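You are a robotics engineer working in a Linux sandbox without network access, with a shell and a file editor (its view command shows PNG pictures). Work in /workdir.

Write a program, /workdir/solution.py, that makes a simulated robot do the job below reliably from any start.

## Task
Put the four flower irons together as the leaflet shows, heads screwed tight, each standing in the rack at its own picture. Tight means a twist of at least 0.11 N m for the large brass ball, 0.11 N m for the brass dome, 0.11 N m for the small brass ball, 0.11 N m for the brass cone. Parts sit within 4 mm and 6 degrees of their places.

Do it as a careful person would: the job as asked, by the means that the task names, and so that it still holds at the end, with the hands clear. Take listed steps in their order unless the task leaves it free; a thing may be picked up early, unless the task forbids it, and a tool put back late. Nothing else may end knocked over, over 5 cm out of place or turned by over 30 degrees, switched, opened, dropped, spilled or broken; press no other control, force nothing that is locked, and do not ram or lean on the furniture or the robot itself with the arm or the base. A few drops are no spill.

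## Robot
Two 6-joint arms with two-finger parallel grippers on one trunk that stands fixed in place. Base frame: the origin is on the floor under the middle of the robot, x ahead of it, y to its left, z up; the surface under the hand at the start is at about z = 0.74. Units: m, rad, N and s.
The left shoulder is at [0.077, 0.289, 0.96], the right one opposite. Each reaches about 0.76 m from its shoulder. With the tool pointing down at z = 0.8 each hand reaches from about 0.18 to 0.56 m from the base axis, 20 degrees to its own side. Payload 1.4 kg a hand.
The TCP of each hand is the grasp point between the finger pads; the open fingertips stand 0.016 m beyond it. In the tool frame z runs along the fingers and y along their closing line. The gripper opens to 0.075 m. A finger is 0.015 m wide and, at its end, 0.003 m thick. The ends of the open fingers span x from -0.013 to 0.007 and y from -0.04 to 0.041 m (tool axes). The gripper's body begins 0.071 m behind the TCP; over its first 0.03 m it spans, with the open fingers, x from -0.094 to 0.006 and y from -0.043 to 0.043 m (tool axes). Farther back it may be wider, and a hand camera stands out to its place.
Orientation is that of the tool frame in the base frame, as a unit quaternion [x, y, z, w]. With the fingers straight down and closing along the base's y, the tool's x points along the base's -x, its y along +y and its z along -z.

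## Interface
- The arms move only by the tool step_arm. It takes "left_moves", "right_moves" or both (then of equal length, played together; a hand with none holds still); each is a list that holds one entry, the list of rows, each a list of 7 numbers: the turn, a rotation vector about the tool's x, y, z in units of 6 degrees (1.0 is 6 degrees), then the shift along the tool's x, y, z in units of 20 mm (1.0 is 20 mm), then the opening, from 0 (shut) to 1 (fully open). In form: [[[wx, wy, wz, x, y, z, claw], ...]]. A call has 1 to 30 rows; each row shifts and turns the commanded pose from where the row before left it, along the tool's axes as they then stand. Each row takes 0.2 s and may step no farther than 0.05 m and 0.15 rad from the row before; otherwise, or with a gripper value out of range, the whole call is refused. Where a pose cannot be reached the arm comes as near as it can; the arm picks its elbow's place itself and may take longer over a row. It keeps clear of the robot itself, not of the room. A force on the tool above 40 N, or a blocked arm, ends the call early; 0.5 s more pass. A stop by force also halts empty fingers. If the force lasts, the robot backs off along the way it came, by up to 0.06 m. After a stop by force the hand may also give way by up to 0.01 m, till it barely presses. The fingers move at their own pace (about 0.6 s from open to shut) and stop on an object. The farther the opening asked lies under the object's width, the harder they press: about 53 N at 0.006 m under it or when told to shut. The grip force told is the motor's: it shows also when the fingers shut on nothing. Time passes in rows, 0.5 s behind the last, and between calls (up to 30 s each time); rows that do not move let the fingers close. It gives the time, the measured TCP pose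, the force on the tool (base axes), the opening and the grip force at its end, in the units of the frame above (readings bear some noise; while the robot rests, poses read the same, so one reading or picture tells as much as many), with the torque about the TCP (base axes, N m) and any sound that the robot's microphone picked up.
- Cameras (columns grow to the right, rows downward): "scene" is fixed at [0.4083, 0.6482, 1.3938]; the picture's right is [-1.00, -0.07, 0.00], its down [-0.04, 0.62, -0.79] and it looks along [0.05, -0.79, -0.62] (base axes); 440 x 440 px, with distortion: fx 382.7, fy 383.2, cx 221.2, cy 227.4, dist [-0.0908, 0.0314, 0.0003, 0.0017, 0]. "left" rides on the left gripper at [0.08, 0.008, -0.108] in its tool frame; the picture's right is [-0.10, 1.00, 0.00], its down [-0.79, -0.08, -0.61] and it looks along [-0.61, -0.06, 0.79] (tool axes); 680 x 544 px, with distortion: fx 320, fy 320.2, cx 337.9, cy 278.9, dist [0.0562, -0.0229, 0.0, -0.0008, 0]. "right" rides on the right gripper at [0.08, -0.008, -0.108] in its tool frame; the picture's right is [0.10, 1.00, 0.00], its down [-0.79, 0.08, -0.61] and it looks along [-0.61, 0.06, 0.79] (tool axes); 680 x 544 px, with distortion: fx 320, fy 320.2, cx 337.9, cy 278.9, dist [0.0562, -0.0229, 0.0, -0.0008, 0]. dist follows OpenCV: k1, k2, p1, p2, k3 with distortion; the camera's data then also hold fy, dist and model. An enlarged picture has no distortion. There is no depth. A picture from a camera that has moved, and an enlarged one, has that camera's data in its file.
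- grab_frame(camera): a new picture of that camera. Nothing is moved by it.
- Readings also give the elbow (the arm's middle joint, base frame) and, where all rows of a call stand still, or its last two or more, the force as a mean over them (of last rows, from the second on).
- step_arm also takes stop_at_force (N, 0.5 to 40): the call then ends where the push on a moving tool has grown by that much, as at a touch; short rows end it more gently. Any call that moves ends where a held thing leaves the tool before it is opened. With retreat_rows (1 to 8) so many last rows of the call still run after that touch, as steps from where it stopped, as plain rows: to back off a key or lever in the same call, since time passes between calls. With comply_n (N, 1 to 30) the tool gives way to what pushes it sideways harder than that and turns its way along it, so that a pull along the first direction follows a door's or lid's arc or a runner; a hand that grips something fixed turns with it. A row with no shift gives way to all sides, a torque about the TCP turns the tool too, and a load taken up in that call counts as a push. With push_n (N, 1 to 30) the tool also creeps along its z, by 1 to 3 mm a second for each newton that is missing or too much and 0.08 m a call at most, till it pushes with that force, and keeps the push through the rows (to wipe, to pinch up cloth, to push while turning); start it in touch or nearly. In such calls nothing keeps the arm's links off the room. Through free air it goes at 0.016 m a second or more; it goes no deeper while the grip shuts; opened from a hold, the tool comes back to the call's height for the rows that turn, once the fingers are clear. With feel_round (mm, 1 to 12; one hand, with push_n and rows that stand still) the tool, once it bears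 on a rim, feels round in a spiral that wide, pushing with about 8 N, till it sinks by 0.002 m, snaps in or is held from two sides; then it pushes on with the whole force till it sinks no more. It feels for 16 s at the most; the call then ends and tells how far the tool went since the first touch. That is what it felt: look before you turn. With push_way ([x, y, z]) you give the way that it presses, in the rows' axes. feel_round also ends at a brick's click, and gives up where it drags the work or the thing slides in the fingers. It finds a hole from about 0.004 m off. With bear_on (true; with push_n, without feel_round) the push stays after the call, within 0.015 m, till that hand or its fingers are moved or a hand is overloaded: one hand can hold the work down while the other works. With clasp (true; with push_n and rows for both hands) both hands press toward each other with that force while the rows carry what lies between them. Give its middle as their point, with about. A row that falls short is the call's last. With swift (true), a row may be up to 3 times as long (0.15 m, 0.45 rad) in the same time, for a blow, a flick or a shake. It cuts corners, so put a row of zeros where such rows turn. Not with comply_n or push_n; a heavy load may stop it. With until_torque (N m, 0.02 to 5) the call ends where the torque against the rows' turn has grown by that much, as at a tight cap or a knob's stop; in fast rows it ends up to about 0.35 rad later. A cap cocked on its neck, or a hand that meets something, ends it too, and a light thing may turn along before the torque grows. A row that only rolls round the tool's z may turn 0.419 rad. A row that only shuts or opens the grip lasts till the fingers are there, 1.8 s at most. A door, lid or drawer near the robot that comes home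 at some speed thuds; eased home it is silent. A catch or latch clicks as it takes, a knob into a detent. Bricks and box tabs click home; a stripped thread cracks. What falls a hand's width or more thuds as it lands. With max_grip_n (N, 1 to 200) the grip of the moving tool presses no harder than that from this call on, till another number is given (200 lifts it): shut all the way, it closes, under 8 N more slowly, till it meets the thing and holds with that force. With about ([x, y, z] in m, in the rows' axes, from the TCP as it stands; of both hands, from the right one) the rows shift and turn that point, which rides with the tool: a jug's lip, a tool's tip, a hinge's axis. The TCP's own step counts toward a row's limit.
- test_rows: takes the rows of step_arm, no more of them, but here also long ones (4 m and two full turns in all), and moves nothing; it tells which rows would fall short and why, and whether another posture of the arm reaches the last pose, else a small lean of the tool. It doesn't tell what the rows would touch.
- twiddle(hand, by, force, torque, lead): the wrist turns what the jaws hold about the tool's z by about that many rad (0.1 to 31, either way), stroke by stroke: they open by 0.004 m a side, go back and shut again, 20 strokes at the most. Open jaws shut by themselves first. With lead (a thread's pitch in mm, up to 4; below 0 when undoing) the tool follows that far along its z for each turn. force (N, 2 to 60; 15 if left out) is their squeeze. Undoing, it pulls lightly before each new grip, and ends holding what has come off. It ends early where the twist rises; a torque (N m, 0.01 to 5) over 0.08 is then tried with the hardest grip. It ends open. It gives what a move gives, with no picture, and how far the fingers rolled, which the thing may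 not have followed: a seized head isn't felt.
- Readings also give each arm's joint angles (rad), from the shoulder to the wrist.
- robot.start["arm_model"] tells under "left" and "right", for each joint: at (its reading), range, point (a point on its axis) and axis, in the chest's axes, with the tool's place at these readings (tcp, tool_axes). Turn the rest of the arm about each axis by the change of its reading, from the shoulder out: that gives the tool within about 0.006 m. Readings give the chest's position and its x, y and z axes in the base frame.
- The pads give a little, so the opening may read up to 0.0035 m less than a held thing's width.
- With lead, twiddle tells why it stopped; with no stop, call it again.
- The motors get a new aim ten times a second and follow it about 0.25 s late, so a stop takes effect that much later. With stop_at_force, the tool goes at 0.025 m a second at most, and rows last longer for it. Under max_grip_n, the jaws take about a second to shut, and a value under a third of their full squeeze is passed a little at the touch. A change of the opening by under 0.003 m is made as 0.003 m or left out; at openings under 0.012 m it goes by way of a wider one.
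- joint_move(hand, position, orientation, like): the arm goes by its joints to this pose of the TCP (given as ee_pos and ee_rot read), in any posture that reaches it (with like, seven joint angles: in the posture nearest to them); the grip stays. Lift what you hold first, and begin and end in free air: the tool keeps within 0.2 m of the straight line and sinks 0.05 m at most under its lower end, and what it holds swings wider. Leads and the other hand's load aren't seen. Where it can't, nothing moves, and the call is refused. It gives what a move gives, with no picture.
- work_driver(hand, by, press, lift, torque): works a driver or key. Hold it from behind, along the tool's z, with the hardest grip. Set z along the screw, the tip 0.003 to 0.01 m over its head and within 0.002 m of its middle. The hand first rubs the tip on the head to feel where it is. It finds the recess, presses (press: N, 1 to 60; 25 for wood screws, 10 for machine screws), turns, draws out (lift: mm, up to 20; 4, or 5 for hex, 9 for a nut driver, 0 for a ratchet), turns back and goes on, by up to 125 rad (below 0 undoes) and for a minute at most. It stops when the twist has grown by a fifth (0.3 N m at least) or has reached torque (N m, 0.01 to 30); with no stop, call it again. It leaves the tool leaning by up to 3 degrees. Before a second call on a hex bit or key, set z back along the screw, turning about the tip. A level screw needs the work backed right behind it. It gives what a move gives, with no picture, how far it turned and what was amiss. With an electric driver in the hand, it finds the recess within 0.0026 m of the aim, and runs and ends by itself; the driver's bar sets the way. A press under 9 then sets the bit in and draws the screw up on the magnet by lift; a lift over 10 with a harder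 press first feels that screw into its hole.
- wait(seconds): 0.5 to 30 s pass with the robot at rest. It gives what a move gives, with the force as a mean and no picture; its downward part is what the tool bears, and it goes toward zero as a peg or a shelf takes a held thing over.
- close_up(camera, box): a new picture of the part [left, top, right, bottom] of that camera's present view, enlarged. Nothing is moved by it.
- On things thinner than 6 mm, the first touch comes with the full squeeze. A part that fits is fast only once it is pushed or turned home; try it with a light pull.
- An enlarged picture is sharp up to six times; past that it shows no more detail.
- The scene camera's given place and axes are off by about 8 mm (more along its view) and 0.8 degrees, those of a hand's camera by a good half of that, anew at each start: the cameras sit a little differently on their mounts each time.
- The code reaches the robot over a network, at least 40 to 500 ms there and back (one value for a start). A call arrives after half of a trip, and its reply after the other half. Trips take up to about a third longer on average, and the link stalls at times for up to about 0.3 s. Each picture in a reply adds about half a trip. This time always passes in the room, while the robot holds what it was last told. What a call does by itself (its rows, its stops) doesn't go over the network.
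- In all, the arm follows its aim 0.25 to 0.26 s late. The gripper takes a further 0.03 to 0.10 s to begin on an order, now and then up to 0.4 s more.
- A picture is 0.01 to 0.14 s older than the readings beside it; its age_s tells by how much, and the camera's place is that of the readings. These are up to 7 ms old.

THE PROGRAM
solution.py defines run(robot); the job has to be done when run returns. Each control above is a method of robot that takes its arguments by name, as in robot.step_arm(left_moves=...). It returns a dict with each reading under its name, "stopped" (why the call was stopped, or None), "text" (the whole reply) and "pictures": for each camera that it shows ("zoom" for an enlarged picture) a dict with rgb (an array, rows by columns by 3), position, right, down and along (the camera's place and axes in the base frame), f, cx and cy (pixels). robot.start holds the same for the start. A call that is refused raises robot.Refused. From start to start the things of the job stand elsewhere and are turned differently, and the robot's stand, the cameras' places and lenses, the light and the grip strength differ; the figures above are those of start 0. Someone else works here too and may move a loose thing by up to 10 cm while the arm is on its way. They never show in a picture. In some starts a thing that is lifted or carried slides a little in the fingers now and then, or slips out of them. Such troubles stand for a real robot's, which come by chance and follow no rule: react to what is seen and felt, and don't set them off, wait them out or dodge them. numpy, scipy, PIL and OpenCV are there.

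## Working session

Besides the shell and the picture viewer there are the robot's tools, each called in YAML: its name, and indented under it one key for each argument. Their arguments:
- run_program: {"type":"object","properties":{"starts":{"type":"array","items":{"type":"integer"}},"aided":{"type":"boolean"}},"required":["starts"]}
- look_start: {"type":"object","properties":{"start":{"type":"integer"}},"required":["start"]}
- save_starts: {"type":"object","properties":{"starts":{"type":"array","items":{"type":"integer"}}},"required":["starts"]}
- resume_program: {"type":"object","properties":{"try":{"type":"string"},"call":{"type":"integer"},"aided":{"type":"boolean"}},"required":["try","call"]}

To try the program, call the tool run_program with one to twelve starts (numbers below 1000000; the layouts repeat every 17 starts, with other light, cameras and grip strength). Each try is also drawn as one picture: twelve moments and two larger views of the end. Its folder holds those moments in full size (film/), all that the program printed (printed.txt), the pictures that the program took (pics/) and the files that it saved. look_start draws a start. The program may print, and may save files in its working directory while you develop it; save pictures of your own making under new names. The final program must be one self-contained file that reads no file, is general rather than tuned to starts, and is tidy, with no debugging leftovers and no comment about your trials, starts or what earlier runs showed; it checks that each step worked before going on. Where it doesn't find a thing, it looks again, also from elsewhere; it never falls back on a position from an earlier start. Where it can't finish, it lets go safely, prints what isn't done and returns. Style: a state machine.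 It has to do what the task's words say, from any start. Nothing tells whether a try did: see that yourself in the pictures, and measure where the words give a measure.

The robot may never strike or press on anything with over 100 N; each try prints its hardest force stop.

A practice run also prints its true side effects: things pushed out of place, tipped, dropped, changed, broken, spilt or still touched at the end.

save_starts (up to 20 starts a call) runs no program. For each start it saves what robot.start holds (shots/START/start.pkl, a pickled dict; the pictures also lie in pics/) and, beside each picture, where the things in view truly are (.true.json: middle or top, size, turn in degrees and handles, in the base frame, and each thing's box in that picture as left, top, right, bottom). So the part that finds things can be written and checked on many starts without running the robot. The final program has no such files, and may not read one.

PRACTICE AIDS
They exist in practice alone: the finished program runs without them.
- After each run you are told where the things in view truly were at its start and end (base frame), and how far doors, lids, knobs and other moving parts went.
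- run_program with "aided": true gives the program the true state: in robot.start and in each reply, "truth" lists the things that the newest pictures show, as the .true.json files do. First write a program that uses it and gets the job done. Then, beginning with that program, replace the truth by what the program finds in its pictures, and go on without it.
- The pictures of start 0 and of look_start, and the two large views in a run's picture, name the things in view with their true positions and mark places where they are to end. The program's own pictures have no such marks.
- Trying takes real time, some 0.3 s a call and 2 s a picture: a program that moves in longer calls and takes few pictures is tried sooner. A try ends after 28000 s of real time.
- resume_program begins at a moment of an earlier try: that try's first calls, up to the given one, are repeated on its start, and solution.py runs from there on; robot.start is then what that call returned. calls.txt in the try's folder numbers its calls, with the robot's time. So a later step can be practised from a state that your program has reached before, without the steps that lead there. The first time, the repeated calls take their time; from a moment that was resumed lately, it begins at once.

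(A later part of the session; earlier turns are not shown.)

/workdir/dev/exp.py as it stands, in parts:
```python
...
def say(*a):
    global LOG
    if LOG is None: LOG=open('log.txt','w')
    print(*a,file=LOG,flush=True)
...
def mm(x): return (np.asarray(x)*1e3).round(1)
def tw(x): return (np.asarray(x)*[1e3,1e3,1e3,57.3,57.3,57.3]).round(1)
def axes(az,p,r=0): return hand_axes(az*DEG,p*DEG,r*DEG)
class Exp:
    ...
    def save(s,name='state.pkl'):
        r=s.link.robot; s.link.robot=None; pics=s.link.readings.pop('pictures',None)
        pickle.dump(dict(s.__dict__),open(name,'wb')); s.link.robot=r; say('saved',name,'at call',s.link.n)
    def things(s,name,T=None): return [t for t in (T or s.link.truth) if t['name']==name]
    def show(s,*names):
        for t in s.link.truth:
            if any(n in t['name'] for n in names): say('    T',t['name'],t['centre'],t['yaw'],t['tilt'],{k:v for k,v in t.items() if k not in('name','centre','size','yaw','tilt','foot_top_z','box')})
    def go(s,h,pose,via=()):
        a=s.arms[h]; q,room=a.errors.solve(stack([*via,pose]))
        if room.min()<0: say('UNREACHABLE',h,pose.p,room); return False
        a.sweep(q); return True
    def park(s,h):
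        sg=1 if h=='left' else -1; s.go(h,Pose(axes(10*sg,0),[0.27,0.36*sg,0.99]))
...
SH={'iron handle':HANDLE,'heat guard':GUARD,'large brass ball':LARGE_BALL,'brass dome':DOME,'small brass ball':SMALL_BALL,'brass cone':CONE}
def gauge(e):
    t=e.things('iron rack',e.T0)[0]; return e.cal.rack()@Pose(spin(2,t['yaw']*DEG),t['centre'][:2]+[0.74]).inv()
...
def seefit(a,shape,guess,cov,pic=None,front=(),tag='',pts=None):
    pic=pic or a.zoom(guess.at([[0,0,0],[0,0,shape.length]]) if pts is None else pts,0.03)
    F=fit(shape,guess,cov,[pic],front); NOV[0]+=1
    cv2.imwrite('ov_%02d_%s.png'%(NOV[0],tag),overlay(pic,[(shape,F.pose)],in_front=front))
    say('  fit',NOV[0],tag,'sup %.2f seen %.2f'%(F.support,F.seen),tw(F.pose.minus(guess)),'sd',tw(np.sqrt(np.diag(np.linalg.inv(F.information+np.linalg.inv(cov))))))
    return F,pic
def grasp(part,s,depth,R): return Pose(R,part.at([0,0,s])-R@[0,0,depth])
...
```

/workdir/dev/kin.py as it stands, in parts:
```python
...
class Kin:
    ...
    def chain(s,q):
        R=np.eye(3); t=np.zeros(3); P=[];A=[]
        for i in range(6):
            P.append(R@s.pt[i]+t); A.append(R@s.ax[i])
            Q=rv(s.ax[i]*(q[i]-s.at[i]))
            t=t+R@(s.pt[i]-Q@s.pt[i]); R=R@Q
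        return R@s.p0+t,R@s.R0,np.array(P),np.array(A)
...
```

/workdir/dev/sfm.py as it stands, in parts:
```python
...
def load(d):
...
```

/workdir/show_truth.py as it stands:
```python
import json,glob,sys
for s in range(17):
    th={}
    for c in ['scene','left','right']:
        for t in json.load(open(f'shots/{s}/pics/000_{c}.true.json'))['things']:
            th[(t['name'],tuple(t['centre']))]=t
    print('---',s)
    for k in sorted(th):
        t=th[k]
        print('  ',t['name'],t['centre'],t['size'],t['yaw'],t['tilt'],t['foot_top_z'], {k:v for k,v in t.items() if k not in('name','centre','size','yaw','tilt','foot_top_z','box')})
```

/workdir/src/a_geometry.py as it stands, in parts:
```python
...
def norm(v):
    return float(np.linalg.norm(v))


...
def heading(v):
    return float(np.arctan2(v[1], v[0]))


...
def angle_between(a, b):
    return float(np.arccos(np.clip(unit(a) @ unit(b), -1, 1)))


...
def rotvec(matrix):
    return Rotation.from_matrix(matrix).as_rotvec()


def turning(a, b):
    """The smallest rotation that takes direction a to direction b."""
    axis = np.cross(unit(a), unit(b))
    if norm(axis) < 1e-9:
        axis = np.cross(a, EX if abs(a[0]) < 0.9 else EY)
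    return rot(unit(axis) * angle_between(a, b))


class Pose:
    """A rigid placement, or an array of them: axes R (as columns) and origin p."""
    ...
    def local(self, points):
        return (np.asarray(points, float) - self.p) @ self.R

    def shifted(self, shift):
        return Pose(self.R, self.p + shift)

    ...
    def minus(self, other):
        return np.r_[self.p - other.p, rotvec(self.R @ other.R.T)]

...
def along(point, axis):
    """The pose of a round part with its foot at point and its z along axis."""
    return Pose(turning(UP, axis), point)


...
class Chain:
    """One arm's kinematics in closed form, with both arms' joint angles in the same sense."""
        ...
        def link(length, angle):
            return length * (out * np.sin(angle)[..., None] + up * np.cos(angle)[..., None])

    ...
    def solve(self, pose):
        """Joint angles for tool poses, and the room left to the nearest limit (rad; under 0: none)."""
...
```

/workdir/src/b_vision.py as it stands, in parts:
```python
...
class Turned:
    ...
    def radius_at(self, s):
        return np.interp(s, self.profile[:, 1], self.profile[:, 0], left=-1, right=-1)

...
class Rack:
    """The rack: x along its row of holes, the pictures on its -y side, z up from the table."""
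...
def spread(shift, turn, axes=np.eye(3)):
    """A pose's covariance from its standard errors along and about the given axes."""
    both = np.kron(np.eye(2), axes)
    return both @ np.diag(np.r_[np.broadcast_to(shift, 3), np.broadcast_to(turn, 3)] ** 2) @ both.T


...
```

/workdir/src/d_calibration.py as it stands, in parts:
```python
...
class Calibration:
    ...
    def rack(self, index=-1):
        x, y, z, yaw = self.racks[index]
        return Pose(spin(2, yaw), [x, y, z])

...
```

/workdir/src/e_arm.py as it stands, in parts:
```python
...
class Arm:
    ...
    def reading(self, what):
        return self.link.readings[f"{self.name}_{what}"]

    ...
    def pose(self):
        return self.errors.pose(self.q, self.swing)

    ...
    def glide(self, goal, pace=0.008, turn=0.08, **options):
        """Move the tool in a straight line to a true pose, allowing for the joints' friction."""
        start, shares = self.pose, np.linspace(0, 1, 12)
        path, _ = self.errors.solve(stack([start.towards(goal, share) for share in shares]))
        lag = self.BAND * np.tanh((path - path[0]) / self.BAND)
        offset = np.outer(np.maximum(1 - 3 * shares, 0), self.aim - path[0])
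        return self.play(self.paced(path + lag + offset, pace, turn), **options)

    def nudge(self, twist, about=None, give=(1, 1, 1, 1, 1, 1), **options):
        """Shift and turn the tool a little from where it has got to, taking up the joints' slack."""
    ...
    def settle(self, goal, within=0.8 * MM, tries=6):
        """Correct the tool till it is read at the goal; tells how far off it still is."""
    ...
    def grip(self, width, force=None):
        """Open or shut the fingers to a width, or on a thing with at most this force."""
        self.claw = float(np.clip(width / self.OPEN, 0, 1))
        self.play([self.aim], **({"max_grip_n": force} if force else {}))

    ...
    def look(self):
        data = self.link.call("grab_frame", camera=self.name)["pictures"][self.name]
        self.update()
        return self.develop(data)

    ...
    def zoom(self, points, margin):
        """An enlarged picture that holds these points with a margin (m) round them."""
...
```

```bash
cd /workdir; ls runs/010_start5 runs/010_start5/film | head -60; cat runs/010_start5/printed.txt | head; python3 show_truth.py 2>/dev/null | head -150 | cut -c1-200
```

```text
runs/010_start5:
calls.txt
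film
film.png
log.txt
ov_01_lying.png
ov_02_held.png
ov_03_held.png
ov_04_rack.png
ov_05_held.png
ov_06_rack.png
ov_07_held.png
ov_08_rack.png
pics
printed.txt
solution.py
state.pkl

runs/010_start5/film:
00_0s.png
01_7s.png
02_20s.png
03_25s.png
04_37s.png
05_43s.png
06_57s.png
07_63s.png
08_78s.png
09_83s.png
10_94s.png
11_97s.png
--- 0
   brass cone [0.4, -0.013, 0.749] [0.021, 0.021, 0.043] -152.0 110 [0.732, 0.766] {}
   brass dome [0.505, -0.037, 0.755] [0.03, 0.03, 0.03] 98.0 0 [0.74, 0.769] {}
   handle rest [0.422, 0.143, 0.745] [0.215, 0.085, 0.01] -102.0 0 [0.74, 0.75] {}
   heat guard [0.338, -0.24, 0.757] [0.028, 0.028, 0.034] 10.0 0 [0.74, 0.774] {}
   heat guard [0.493, -0.368, 0.757] [0.028, 0.028, 0.034] 124.0 0 [0.74, 0.774] {}
   heat guard [0.601, -0.37, 0.757] [0.028, 0.028, 0.034] 88.0 0 [0.74, 0.774] {}
   heat guard [0.622, -0.266, 0.757] [0.028, 0.028, 0.034] -33.0 0 [0.74, 0.774] {}
   iron handle [0.427, 0.059, 0.757] [0.023, 0.023, 0.139] -102.0 90 [0.744, 0.77] {}
   iron handle [0.438, 0.113, 0.757] [0.023, 0.023, 0.139] -102.0 90 [0.744, 0.77] {}
   iron handle [0.448, 0.164, 0.757] [0.023, 0.023, 0.139] -102.0 90 [0.744, 0.77] {}
   iron handle [0.459, 0.218, 0.757] [0.023, 0.023, 0.139] -102.0 90 [0.744, 0.77] {}
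   iron rack [0.597, -0.013, 0.764] [0.3, 0.09, 0.048] -89.0 0 [0.74, 0.788] {}
   large brass ball [0.434, -0.181, 0.762] [0.032, 0.032, 0.042] 20.0 73 [0.74, 0.783] {}
   peg board [0.435, -0.178, 0.748] [0.235, 0.05, 0.016] -84.0 0 [0.74, 0.756] {}
   small brass ball [0.349, -0.168, 0.749] [0.019, 0.019, 0.03] 114.0 85 [0.735, 0.763] {}
   stem sleeve [0.364, 0.35, 0.759] [0.011, 0.011, 0.022] -90.0 0 [0.748, 0.77] {}
--- 1
   brass cone [0.375, 0.012, 0.749] [0.021, 0.021, 0.043] 8.0 110 [0.732, 0.766] {}
   brass dome [0.471, -0.131, 0.755] [0.03, 0.03, 0.03] -108.0 0 [0.74, 0.769] {}
   handle rest [0.263, 0.147, 0.745] [0.215, 0.085, 0.01] -53.0 0 [0.74, 0.75] {}
   heat guard [0.423, 0.083, 0.757] [0.028, 0.028, 0.034] -153.0 0 [0.74, 0.774] {}
   heat guard [0.459, 0.023, 0.757] [0.028, 0.028, 0.034] -116.0 0 [0.74, 0.774] {}
   heat guard [0.607, -0.074, 0.757] [0.028, 0.028, 0.034] 16.0 0 [0.74, 0.774] {}
   heat guard [0.705, -0.127, 0.757] [0.028, 0.028, 0.034] 109.0 0 [0.74, 0.774] {}
   iron handle [0.231, 0.224, 0.757] [0.023, 0.023, 0.139] -53.0 90 [0.744, 0.77] {}
   iron handle [0.264, 0.18, 0.757] [0.023, 0.023, 0.139] -53.0 90 [0.744, 0.77] {}
   iron handle [0.295, 0.139, 0.757] [0.023, 0.023, 0.139] -53.0 90 [0.744, 0.77] {}
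   iron handle [0.329, 0.095, 0.757] [0.023, 0.023, 0.139] -53.0 90 [0.744, 0.77] {}
   iron rack [0.507, 0.149, 0.764] [0.3, 0.09, 0.048] -48.0 0 [0.74, 0.788] {}
   large brass ball [0.558, -0.229, 0.754] [0.032, 0.032, 0.042] 51.0 73 [0.732, 0.775] {}
   leaf sprig [0.144, 0.363, 0.746] [0.14, 0.032, 0.012] -45.0 0 [0.74, 0.752] {}
   leaf sprig [0.191, 0.41, 0.746] [0.14, 0.032, 0.012] -45.0 0 [0.74, 0.752] {}
   small brass ball [0.601, -0.323, 0.749] [0.019, 0.019, 0.03] -92.0 86 [0.737, 0.761] {}
--- 2
   brass cone [0.455, -0.004, 0.749] [0.021, 0.021, 0.043] -17.0 110 [0.732, 0.766] {}
   brass dome [0.529, -0.44, 0.755] [0.03, 0.03, 0.03] -28.0 0 [0.74, 0.769] {}
   handle rest [0.42, 0.14, 0.745] [0.215, 0.085, 0.01] -96.0 0 [0.74, 0.75] {}
   heat guard [0.321, 0.048, 0.757] [0.028, 0.028, 0.034] -167.0 0 [0.74, 0.774] {}
   heat guard [0.328, -0.191, 0.757] [0.028, 0.028, 0.034] -119.0 0 [0.74, 0.774] {}
   heat guard [0.378, -0.043, 0.757] [0.028, 0.028, 0.034] 42.0 0 [0.74, 0.774] {}
   heat guard [0.564, -0.283, 0.757] [0.028, 0.028, 0.034] -65.0 0 [0.74, 0.774] {}
   iron handle [0.433, 0.057, 0.757] [0.023, 0.023, 0.139] -96.0 90 [0.744, 0.77] {}
   iron handle [0.438, 0.112, 0.757] [0.023, 0.023, 0.139] -96.0 90 [0.744, 0.77] {}
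   iron handle [0.443, 0.164, 0.757] [0.023, 0.023, 0.139] -96.0 90 [0.744, 0.77] {}
   iron handle [0.449, 0.218, 0.757] [0.023, 0.023, 0.139] -96.0 90 [0.744, 0.77] {}
   iron rack [0.6, -0.061, 0.764] [0.3, 0.09, 0.048] -99.0 0 [0.74, 0.788] {}
   large brass ball [0.383, -0.11, 0.754] [0.032, 0.032, 0.042] 135.0 72 [0.727, 0.78] {}
   peg board [0.468, -0.21, 0.748] [0.235, 0.05, 0.016] -90.0 0 [0.74, 0.756] {}
   small brass ball [0.37, -0.217, 0.749] [0.019, 0.019, 0.03] -160.0 85 [0.735, 0.763] {}
   stem sleeve [0.364, 0.35, 0.759] [0.011, 0.011, 0.022] -90.0 0 [0.748, 0.77] {}
--- 3
   brass cone [0.294, -0.04, 0.749] [0.021, 0.021, 0.043] 43.0 110 [0.732, 0.766] {}
   brass dome [0.318, -0.283, 0.755] [0.03, 0.03, 0.03] -65.0 0 [0.74, 0.769] {}
   handle rest [0.376, 0.193, 0.745] [0.215, 0.085, 0.01] -76.0 0 [0.74, 0.75] {}
   heat guard [0.267, 0.128, 0.757] [0.028, 0.028, 0.034] -63.0 0 [0.74, 0.774] {}
   heat guard [0.308, -0.354, 0.757] [0.028, 0.028, 0.034] -25.0 0 [0.74, 0.774] {}
   heat guard [0.411, 0.02, 0.757] [0.028, 0.028, 0.034] -171.0 0 [0.74, 0.774] {}
   heat guard [0.548, -0.217, 0.757] [0.028, 0.028, 0.034] 147.0 0 [0.74, 0.774] {}
   iron handle [0.377, 0.276, 0.757] [0.023, 0.023, 0.139] -76.0 90 [0.744, 0.77] {}
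   iron handle [0.39, 0.223, 0.757] [0.023, 0.023, 0.139] -76.0 90 [0.744, 0.77] {}
   iron handle [0.403, 0.173, 0.757] [0.023, 0.023, 0.139] -76.0 90 [0.744, 0.77] {}
   iron handle [0.416, 0.119, 0.757] [0.023, 0.023, 0.139] -76.0 90 [0.744, 0.77] {}
   iron rack [0.563, -0.016, 0.764] [0.3, 0.09, 0.048] -86.0 0 [0.74, 0.788] {}
   large brass ball [0.471, -0.07, 0.754] [0.032, 0.032, 0.042] 70.0 72 [0.727, 0.78] {}
   peg board [0.418, -0.16, 0.748] [0.235, 0.05, 0.016] -90.0 0 [0.74, 0.756] {}
   small brass ball [0.282, -0.177, 0.749] [0.019, 0.019, 0.03] -158.0 86 [0.737, 0.761] {}
   stem sleeve [0.314, 0.4, 0.759] [0.011, 0.011, 0.022] -90.0 0 [0.748, 0.77] {}
--- 4
   brass cone [0.572, -0.292, 0.749] [0.021, 0.021, 0.043] -57.0 110 [0.732, 0.766] {}
   brass dome [0.488, -0.107, 0.754] [0.03, 0.03, 0.03] -41.0 161 [0.733, 0.775] {}
   handle rest [0.358, 0.23, 0.745] [0.215, 0.085, 0.01] -90.0 0 [0.74, 0.75] {}
   heat guard [0.276, 0.232, 0.757] [0.028, 0.028, 0.034] 79.0 0 [0.74, 0.774] {}
   heat guard [0.295, -0.28, 0.757] [0.028, 0.028, 0.034] 15.0 0 [0.74, 0.774] {}
   heat guard [0.34, -0.104, 0.757] [0.028, 0.028, 0.034] -177.0 0 [0.74, 0.774] {}
   heat guard [0.481, 0.16, 0.757] [0.028, 0.028, 0.034] 179.0 0 [0.74, 0.774] {}
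   iron handle [0.379, 0.149, 0.757] [0.023, 0.023, 0.139] -90.0 90 [0.744, 0.77] {}
   iron handle [0.379, 0.204, 0.757] [0.023, 0.023, 0.139] -90.0 90 [0.744, 0.77] {}
   iron handle [0.379, 0.256, 0.757] [0.023, 0.023, 0.139] -90.0 90 [0.744, 0.77] {}
   iron handle [0.379, 0.311, 0.757] [0.023, 0.023, 0.139] -90.0 90 [0.744, 0.77] {}
   iron rack [0.561, 0.019, 0.764] [0.3, 0.09, 0.048] -89.0 0 [0.74, 0.788] {}
   large brass ball [0.528, 0.243, 0.754] [0.032, 0.032, 0.042] -31.0 73 [0.732, 0.775] {}
   peg board [0.418, -0.11, 0.748] [0.235, 0.05, 0.016] -90.0 0 [0.74, 0.756] {}
   small brass ball [0.421, 0.035, 0.749] [0.019, 0.019, 0.03] -95.0 85 [0.735, 0.763] {}
   stem sleeve [0.314, 0.45, 0.759] [0.011, 0.011, 0.022] -90.0 0 [0.748, 0.77] {}
--- 5
   brass cone [0.586, -0.216, 0.749] [0.021, 0.021, 0.043] 179.0 110 [0.732, 0.766] {}
   brass dome [0.299, -0.096, 0.755] [0.03, 0.03, 0.03] 32.0 0 [0.74, 0.769] {}
   handle rest [0.358, 0.18, 0.745] [0.215, 0.085, 0.01] -90.0 0 [0.74, 0.75] {}
   heat guard [0.264, -0.038, 0.757] [0.028, 0.028, 0.034] 162.0 0 [0.74, 0.774] {}
   heat guard [0.306, -0.152, 0.757] [0.028, 0.028, 0.034] -71.0 0 [0.74, 0.774] {}
   heat guard [0.322, -0.009, 0.757] [0.028, 0.028, 0.034] -101.0 0 [0.74, 0.774] {}
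   heat guard [0.328, -0.265, 0.757] [0.028, 0.028, 0.034] 95.0 0 [0.74, 0.774] {}
   iron handle [0.379, 0.099, 0.757] [0.023, 0.023, 0.139] -90.0 90 [0.744, 0.77] {}
   iron handle [0.379, 0.154, 0.757] [0.023, 0.023, 0.139] -90.0 90 [0.744, 0.77] {}
   iron handle [0.379, 0.206, 0.757] [0.023, 0.023, 0.139] -90.0 90 [0.744, 0.77] {}
   iron handle [0.379, 0.261, 0.757] [0.023, 0.023, 0.139] -90.0 90 [0.744, 0.77] {}
   iron rack [0.546, 0.019, 0.764] [0.3, 0.09, 0.048] -96.0 0 [0.74, 0.788] {}
   large brass ball [0.393, 0.008, 0.754] [0.032, 0.032, 0.042] -175.0 73 [0.732, 0.775] {}
   peg board [0.409, -0.163, 0.748] [0.235, 0.05, 0.016] -94.0 0 [0.74, 0.756] {}
   small brass ball [0.41, -0.18, 0.757] [0.019, 0.019, 0.03] -146.0 86 [0.747, 0.768] {}
   stem sleeve [0.314, 0.4, 0.759] [0.011, 0.011, 0.022] -90.0 0 [0.748, 0.77] {}
--- 6
   brass cone [0.307, -0.074, 0.749] [0.021, 0.021, 0.043] 140.0 110 [0.73, 0.767] {}
   brass dome [0.288, -0.372, 0.755] [0.03, 0.03, 0.03] 67.0 0 [0.74, 0.769] {}
   handle rest [0.29, 0.194, 0.745] [0.215, 0.085, 0.01] -78.0 0 [0.74, 0.75] {}
   heat guard [0.257, -0.153, 0.757] [0.028, 0.028, 0.034] 107.0 0 [0.74, 0.774] {}
   heat guard [0.279, -0.076, 0.757] [0.028, 0.028, 0.034] -115.0 0 [0.74, 0.774] {}
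   heat guard [0.287, -0.274, 0.757] [0.028, 0.028, 0.034] 84.0 0 [0.74, 0.774] {}
   heat guard [0.4, -0.016, 0.757] [0.028, 0.028, 0.034] -3.0 0 [0.74, 0.774] {}
   iron handle [0.293, 0.278, 0.757] [0.023, 0.023, 0.139] -78.0 90 [0.744, 0.77] {}
   iron handle [0.305, 0.224, 0.757] [0.023, 0.023, 0.139] -78.0 90 [0.744, 0.77] {}
   iron handle [0.316, 0.173, 0.757] [0.023, 0.023, 0.139] -78.0 90 [0.744, 0.77] {}
   iron handle [0.328, 0.119, 0.757] [0.023, 0.023, 0.139] -78.0 90 [0.744, 0.77] {}
   iron rack [0.502, 0.065, 0.764] [0.3, 0.09, 0.048] 91.0 0 [0.74, 0.788] {}
   large brass ball [0.487, -0.13, 0.754] [0.032, 0.032, 0.042] -23.0 73 [0.73, 0.777] {}
   peg board [0.374, -0.21, 0.748] [0.235, 0.05, 0.016] -83.0 0 [0.74, 0.756] {}
   small brass ball [0.229, -0.087, 0.749] [0.019, 0.019, 0.03] -160.0 85 [0.735, 0.763] {}
   stem sleeve [0.264, 0.4, 0.759] [0.011, 0.011, 0.022] -90.0 0 [0.748, 0.77] {}
--- 7
   brass cone [0.49, -0.121, 0.749] [0.021, 0.021, 0.043] -106.0 110 [0.732, 0.766] {}
   brass dome [0.393, -0.346, 0.755] [0.03, 0.03, 0.03] 83.0 0 [0.74, 0.769] {}
   flower heart [0.264, 0.45, 0.756] [0.016, 0.016, 0.016] -90.0 0 [0.748, 0.764] {}
   handle rest [0.301, 0.238, 0.745] [0.215, 0.085, 0.01] -86.0 0 [0.74, 0.75] {}
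   heat guard [0.25, -0.168, 0.757] [0.028, 0.028, 0.034] 40.0 0 [0.74, 0.774] {}
   heat guard [0.442, -0.182, 0.757] [0.028, 0.028, 0.034] 84.0 0 [0.74, 0.774] {}
   heat guard [0.48, -0.037, 0.757] [0.028, 0.028, 0.034] -17.0 0 [0.74, 0.774] {}
   heat guard [0.55, -0.313, 0.757] [0.028, 0.028, 0.034] -10.0 0 [0.74, 0.774] {}
   iron handle [0.317, 0.32, 0.757] [0.023, 0.023, 0.139] -86.0 90 [0.744, 0.77] {}
   iron handle [0.321, 0.265, 0.757] [0.023, 0.023, 0.139] -86.0 90 [0.744, 0.77] {}
   iron handle [0.324, 0.213, 0.757] [0.023, 0.023, 0.139] -86.0 90 [0.744, 0.77] {}
   iron handle [0.328, 0.158, 0.757] [0.023, 0.023, 0.139] -86.0 90 [0.744, 0.77] {}
   iron rack [0.496, 0.168, 0.764] [0.3, 0.09, 0.048] 75.0 0 [0.74, 0.788] {}
   large brass ball [0.557, -0.063, 0.754] [0.032, 0.032, 0.042] -173.0 73 [0.732, 0.775] {}
   small brass ball [0.286, -0.091, 0.749] [0.019, 0.019, 0.03] 97.0 85 [0.735, 0.763] {}
   stem sleeve [0.264, 0.4, 0.759] [0.011, 0.011, 0.022] -90.0 0 [0.748, 0.77] {}
--- 8
   brass cone [0.377, -0.265, 0.749] [0.021, 0.021, 0.043] 121.0 110 [0.732, 0.766] {}
   brass dome [0.362, -0.155, 0.755] [0.03, 0.03, 0.03] -145.0 0 [0.74, 0.769] {}
   calyx [0.364, 0.45, 0.754] [0.032, 0.032, 0.012] -90.0 0 [0.748, 0.76] {}
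   flower heart [0.364, 0.4, 0.756] [0.016, 0.016, 0.016] -90.0 0 [0.748, 0.764] {}
   heat guard [0.382, 0.036, 0.757] [0.028, 0.028, 0.034] -134.0 0 [0.74, 0.774] {}
   heat guard [0.41, -0.387, 0.757] [0.028, 0.028, 0.034] -4.0 0 [0.74, 0.774] {}
   heat guard [0.459, -0.007, 0.757] [0.028, 0.028, 0.034] 133.0 0 [0.74, 0.774] {}
   heat guard [0.515, -0.038, 0.757] [0.028, 0.028, 0.034] 21.0 0 [0.74, 0.774] {}
   iron handle [0.446, 0.1, 0.757] [0.023, 0.023, 0.139] -95.0 90 [0.744, 0.77] {}
   iron handle [0.451, 0.154, 0.757] [0.023, 0.023, 0.139] -95.0 90 [0.744, 0.77] {}
   iron handle [0.456, 0.206, 0.757] [0.023, 0.023, 0.139] -95.0 90 [0.744, 0.77] {}
   iron handle [0.461, 0.261, 0.757] [0.023, 0.023, 0.139] -95.0 90 [0.744, 0.77] {}
   iron rack [0.611, -0.019, 0.764] [0.3, 0.09, 0.048] -87.0 0 [0.74, 0.788] {}
```

```bash
cd /workdir; cat > dev/t_reach3.py <<'E'
from exp import *
st=pickle.load(open(f'/workdir/shots/0/start.pkl','rb'))
ch=Chain(st['arm_model']['right'],np.array(st['chest position']))
print(np.degrees(ch.low),np.degrees(ch.high),ch.base,ch.lead,ch.upper,ch.fore,ch.neck,ch.tip,np.degrees(ch.bend))
rs=np.arange(0.05,0.85,0.005)
for z in (0.762,0.82,0.87,0.915,0.95):
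  print('z',z)
  for p in (-30,-15,0,15,30,40,50,60,75,90):
    out=[]
    for az in (0,30,60,90):
        R=axes(az,p); P=Pose(np.tile(R,(len(rs),1,1)),np.c_[ch.base[0]+rs,ch.base[1]+0*rs,z+0*rs])
        q,room=ch.solve(P); ok=rs[room>0.04]
        out.append('az%d %s'%(az,'%.2f-%.2f'%(ok.min(),ok.max()) if len(ok) else '---------'))
    print('  p',p,*out)
E
cd dev; python3 t_reach3.py
```

```text
[-148.0002  -88.        2.0002  -88.      -87.9998 -118.0001] [173.     118.0001 175.0002  88.      88.0002 118.0001] [ 0.06 -0.3   0.96] 0.020020239758804098 0.26400804911971903 0.2522711636315177 0.0739693421572731 [ 0.0441 -0.      0.1663] -13.75531939385582
z 0.762
  p -30 az0 0.05-0.35 az30 0.05-0.37 az60 0.05-0.42 az90 0.05-0.50
  p -15 az0 0.05-0.42 az30 0.05-0.43 az60 0.05-0.46 az90 0.05-0.51
  p 0 az0 0.07-0.48 az30 0.07-0.48 az60 0.08-0.50 az90 0.10-0.52
  p 15 az0 0.12-0.54 az30 0.12-0.54 az60 0.11-0.53 az90 0.10-0.52
  p 30 az0 0.19-0.60 az30 0.18-0.59 az60 0.13-0.56 az90 0.11-0.52
  p 40 az0 0.23-0.64 az30 0.21-0.63 az60 0.11-0.58 az90 0.20-0.51
  p 50 az0 0.27-0.68 az30 0.24-0.66 az60 0.13-0.60 az90 0.32-0.50
  p 60 az0 0.32-0.71 az30 0.26-0.69 az60 0.17-0.61 az90 ---------
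  p 75 az0 0.47-0.74 az30 0.40-0.71 az60 0.25-0.63 az90 ---------
  p 90 az0 0.59-0.74 az30 0.56-0.71 az60 0.48-0.64 az90 ---------
z 0.82
  p -30 az0 0.05-0.32 az30 0.05-0.34 az60 0.05-0.41 az90 0.05-0.50
  p -15 az0 0.05-0.40 az30 0.05-0.42 az60 0.05-0.46 az90 0.05-0.51
  p 0 az0 0.05-0.47 az30 0.05-0.48 az60 0.05-0.49 az90 0.05-0.51
  p 15 az0 0.05-0.53 az30 0.05-0.53 az60 0.05-0.52 az90 0.05-0.51
  p 30 az0 0.13-0.60 az30 0.05-0.59 az60 0.06-0.55 az90 0.11-0.51
  p 40 az0 0.20-0.64 az30 0.16-0.62 az60 0.09-0.57 az90 0.20-0.50
  p 50 az0 0.26-0.68 az30 0.21-0.66 az60 0.13-0.59 az90 0.32-0.49
  p 60 az0 0.30-0.71 az30 0.26-0.69 az60 0.17-0.61 az90 ---------
  p 75 az0 0.40-0.74 az30 0.32-0.72 az60 0.25-0.64 az90 ---------
  p 90 az0 0.56-0.76 az30 0.53-0.73 az60 0.45-0.65 az90 ---------
z 0.87
  p -30 az0 0.05-0.28 az30 0.05-0.30 az60 0.05-0.38 az90 0.05-0.49
  p -15 az0 0.05-0.38 az30 0.05-0.39 az60 0.05-0.44 az90 0.05-0.50
  p 0 az0 0.05-0.46 az30 0.05-0.46 az60 0.05-0.48 az90 0.05-0.50
  p 15 az0 0.05-0.52 az30 0.05-0.52 az60 0.05-0.51 az90 0.05-0.50
  p 30 az0 0.07-0.59 az30 0.06-0.57 az60 0.06-0.54 az90 0.11-0.49
  p 40 az0 0.11-0.63 az30 0.07-0.61 az60 0.09-0.56 az90 0.20-0.48
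  p 50 az0 0.15-0.67 az30 0.10-0.65 az60 0.13-0.58 az90 0.32-0.46
  p 60 az0 0.27-0.71 az30 0.12-0.68 az60 0.17-0.60 az90 ---------
  p 75 az0 0.33-0.74 az30 0.16-0.72 az60 0.25-0.64 az90 ---------
  p 90 az0 0.52-0.76 az30 0.49-0.73 az60 0.40-0.66 az90 ---------
z 0.915
  p -30 az0 0.05-0.22 az30 0.05-0.25 az60 0.05-0.33 az90 0.05-0.46
  p -15 az0 0.05-0.33 az30 0.05-0.35 az60 0.05-0.40 az90 0.05-0.47
  p 0 az0 0.05-0.43 az30 0.05-0.44 az60 0.05-0.45 az90 0.05-0.48
  p 15 az0 0.05-0.50 az30 0.05-0.50 az60 0.05-0.49 az90 0.06-0.47
  p 30 az0 0.05-0.57 az30 0.07-0.56 az60 0.07-0.52 az90 0.11-0.46
  p 40 az0 0.08-0.62 az30 0.09-0.60 az60 0.09-0.55 az90 0.20-0.45
  p 50 az0 0.13-0.66 az30 0.11-0.64 az60 0.13-0.57 az90 0.32-0.42
  p 60 az0 0.18-0.70 az30 0.12-0.67 az60 0.17-0.59 az90 ---------
  p 75 az0 0.31-0.74 az30 0.16-0.71 az60 0.25-0.63 az90 ---------
  p 90 az0 0.45-0.76 az30 0.42-0.74 az60 0.38-0.66 az90 ---------
z 0.95
  p -30 az0 --------- az30 0.08-0.15 az60 0.07-0.27 az90 0.08-0.43
  p -15 az0 0.05-0.28 az30 0.05-0.30 az60 0.06-0.36 az90 0.07-0.44
  p 0 az0 0.05-0.40 az30 0.05-0.41 az60 0.06-0.42 az90 0.07-0.45
  p 15 az0 0.05-0.49 az30 0.05-0.48 az60 0.07-0.48 az90 0.09-0.44
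  p 30 az0 0.05-0.56 az30 0.07-0.54 az60 0.09-0.51 az90 0.13-0.43
  p 40 az0 0.07-0.60 az30 0.09-0.58 az60 0.12-0.53 az90 0.20-0.40
  p 50 az0 0.11-0.65 az30 0.12-0.62 az60 0.14-0.55 az90 0.32-0.34
  p 60 az0 0.16-0.69 az30 0.13-0.66 az60 0.17-0.58 az90 ---------
  p 75 az0 0.22-0.74 az30 0.16-0.71 az60 0.25-0.62 az90 ---------
  p 90 az0 0.35-0.76 az30 0.31-0.74 az60 0.38-0.66 az90 ---------
```

```bash
cd /workdir; cat >> dev/exp.py <<'E'
def truepose(e,t):
    G=gauge(e); sh=SH[t['name']]; assert t['tilt']<3
    return along(G.at(np.array(t['centre'])-UP*sh.length/2),UP)
def pick_upright(e,h,t,s,depth,pitch,force=40,daz=0):
    a=e.arms[h]; sh=SH[t['name']]; P=truepose(e,t); az=heading(P.p-a.chain.base)/DEG+daz; R=axes(az,pitch); a.grip(2*sh.radius_at(s)+0.02)
    T=grasp(P,s,depth,R); e.go(h,T.shifted(UP*0.02-0.02*T.axis),via=[Pose(axes(az,20),T.p+[0,0,.16])])
    F,_=seefit(a,sh,P,spread([3*MM,3*MM,1*MM],0.3*DEG),tag='stand'); P=F.pose
    T=grasp(P,s,depth,R); a.glide(T); say('settled',mm(a.settle(T))); a.grip(0,force); held=a.pose.inv()@P; say('width',a.width,a.reading('gripper_force'))
    a.glide(a.pose.shifted(UP*0.04)); return held
def hover(e,h,sh,held,hole,front=(),daz=0,gap=0.004):
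    a=e.arms[h]; HP=along(e.cal.rack().at([Rack.HOLES_X[hole],0,0.0125]),UP); tip=HP.at([0,0,HANDLE.length]); az=heading(tip-a.chain.base)/DEG+daz
    def tool_for(held,foot):
        R=axes(az,angle_between(held.axis,-UP)/DEG); R=turning(R@held.axis,UP)@R; return Pose(R,foot-R@held.p)
    T=tool_for(held,tip+UP*0.02); e.go(h,T,via=[a.pose.shifted(UP*0.15),T.shifted(UP*0.02-0.04*EX)])
    pic=a.look(); F,_=seefit(a,sh,a.pose@held,spread(1.5*MM,2*DEG),tag='held'); held=a.pose.inv()@F.pose; say('held',mm(held.p),held.axis)
    a.glide(tool_for(held,tip+UP*gap),pace=0.004)
    for i in range(5):
        pic=a.zoom([tip+UP*0.03,tip-UP*0.07],0.015); F,_=seefit(a,sh,a.pose@held,spread(0.5*MM,0.5*DEG),pic=pic,tag='held')
        R,_=seefit(a,HANDLE,HP,spread([1.5*MM,1.5*MM,1*MM],0.7*DEG),pic=pic,tag='handle',front=[(sh,F.pose)]+[(GUARD,HP@Pose(p=[0,0,0.099]))]*len(front))
        miss=np.r_[R.pose.at([0,0,HANDLE.length+gap])-F.pose.p,rotvec(turning(F.pose.axis,UP))]; say('miss',tw(miss))
        if norm(miss[:2])<0.0007: break
        a.nudge(miss,F.pose.p)
    return held,R.pose
def near(e,name,xy): return min(e.things(name,e.T0),key=lambda t:norm(np.array(t['centre'][:2])-xy))
E
cat > solution.py <<'E'
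import sys; sys.path.insert(0,'/workdir/dev')
from exp import *
def run(robot):
    e=Exp(robot,'/workdir/runs/010_start5/state.pkl'); l=e.arms['left']; a=e.arms['right']
    l.glide(l.pose.shifted(-0.06*l.pose.axis+UP*0.05),pace=0.02); e.park('left')
    held=pick_upright(e,'right',near(e,'heat guard',[0.306,-0.152]),0.024,0.004,45)
    held,HP=hover(e,'right',GUARD,held,1); e.link.loud=True; T=a.pose
    for dz in (6,12,25,36,42,46):
        st=a.glide(T.shifted(-UP*dz*MM),pace=0.004); say(dz,st,tw(a.pose.minus(T)),'foot',mm(HP.local((a.pose@held).p)))
    a.grip(0.035); a.glide(a.pose.shifted(-0.04*a.pose.axis)); a.look(); e.show('guard','handle'); e.link.loud=False
    a.glide(a.pose.shifted(-0.05*a.pose.axis),pace=0.02)
    held=pick_upright(e,'right',near(e,'brass dome',[0.3,-0.1]),0.0186,0.004,45)
    held,HP=hover(e,'right',DOME,held,1,front=[1]); e.held,e.HP=held,HP; e.save(); e.link.loud=True; T=a.pose
    for dz in (3,6,9,12,15):
        st=a.glide(T.shifted(-UP*dz*MM),pace=0.002); say(dz,st,tw(a.pose.minus(T)),'foot',mm(HP.local((a.pose@held).p)))
        pic=a.zoom([HP.at([0,0,0.125]),HP.at([0,0,0.15])],0.01); cv2.imwrite('z%02d.png'%dz,pic.rgb[...,::-1]); e.show('dome','handle')
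    a.grip(0.05); a.glide(a.pose.shifted(-0.04*a.pose.axis)); pic=a.zoom([HP.at([0,0,0.11]),HP.at([0,0,0.17])],0.01); cv2.imwrite('z99.png',pic.rgb[...,::-1]); e.show('dome','guard','handle')
E
```

```text
(no output)
```

resume_program:
  try: "010_start5"
  call: 63
  aided: true

```text
start 5: the program ran to its end; ended at 245 s after 86 calls; force stops 1, the hardest at 48 N; side effects: none; picture: runs/011_start5/film.png
truly, at the start (base frame, m): iron rack middle [0.546, 0.019, 0.764], turned -96.0 degrees; iron handle middle [0.379, 0.261, 0.757], turned -90.0 degrees; heat guard middle [0.322, -0.009, 0.757], turned -101.0 degrees; iron handle middle [0.379, 0.206, 0.757], turned -90.0 degrees; heat guard middle [0.306, -0.152, 0.757], turned -71.0 degrees; iron handle middle [0.379, 0.154, 0.757], turned -90.0 degrees; heat guard middle [0.328, -0.265, 0.757], turned 95.0 degrees; iron handle middle [0.379, 0.099, 0.757], turned -90.0 degrees; heat guard middle [0.264, -0.038, 0.757], turned 162.0 degrees; large brass ball middle [0.393, 0.008, 0.754], turned -175.0 degrees; brass dome middle [0.299, -0.096, 0.755], turned 32.0 degrees; small brass ball middle [0.41, -0.18, 0.757], turned -146.0 degrees; brass cone middle [0.586, -0.216, 0.749], turned 179.0 degrees; handle rest middle [0.358, 0.18, 0.745], turned -90.0 degrees; peg board middle [0.409, -0.163, 0.748], turned -94.0 degrees; stem sleeve middle [0.314, 0.4, 0.759], turned -90.0 degrees
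truly, at the end (base frame, m): iron rack middle [0.568, 0.02, 0.764], turned -104.0 degrees; iron handle middle [0.451, 0.087, 0.751], turned 105.0 degrees; heat guard middle [0.322, -0.009, 0.757], turned -101.0 degrees; iron handle middle [0.379, 0.206, 0.757], turned -90.0 degrees; heat guard middle [0.451, -0.002, 0.749], turned -63.0 degrees; iron handle middle [0.379, 0.154, 0.757], turned -90.0 degrees; heat guard middle [0.328, -0.265, 0.757], turned 95.0 degrees; iron handle middle [0.379, 0.099, 0.757], turned -89.0 degrees; heat guard middle [0.264, -0.038, 0.757], turned 162.0 degrees; large brass ball middle [0.391, 0.013, 0.754], turned 139.0 degrees; brass dome middle [0.546, 0.053, 0.803], turned 27.0 degrees; small brass ball middle [0.427, -0.166, 0.757], turned -104.0 degrees; brass cone middle [0.586, -0.216, 0.749], turned 179.0 degrees; stem sleeve middle [0.314, 0.4, 0.759], turned -90.0 degrees; leaflet middle [0.782, 0.012, 0.873], turned -83.0 degrees; peg board middle [0.426, -0.149, 0.748], turned -95.0 degrees
```

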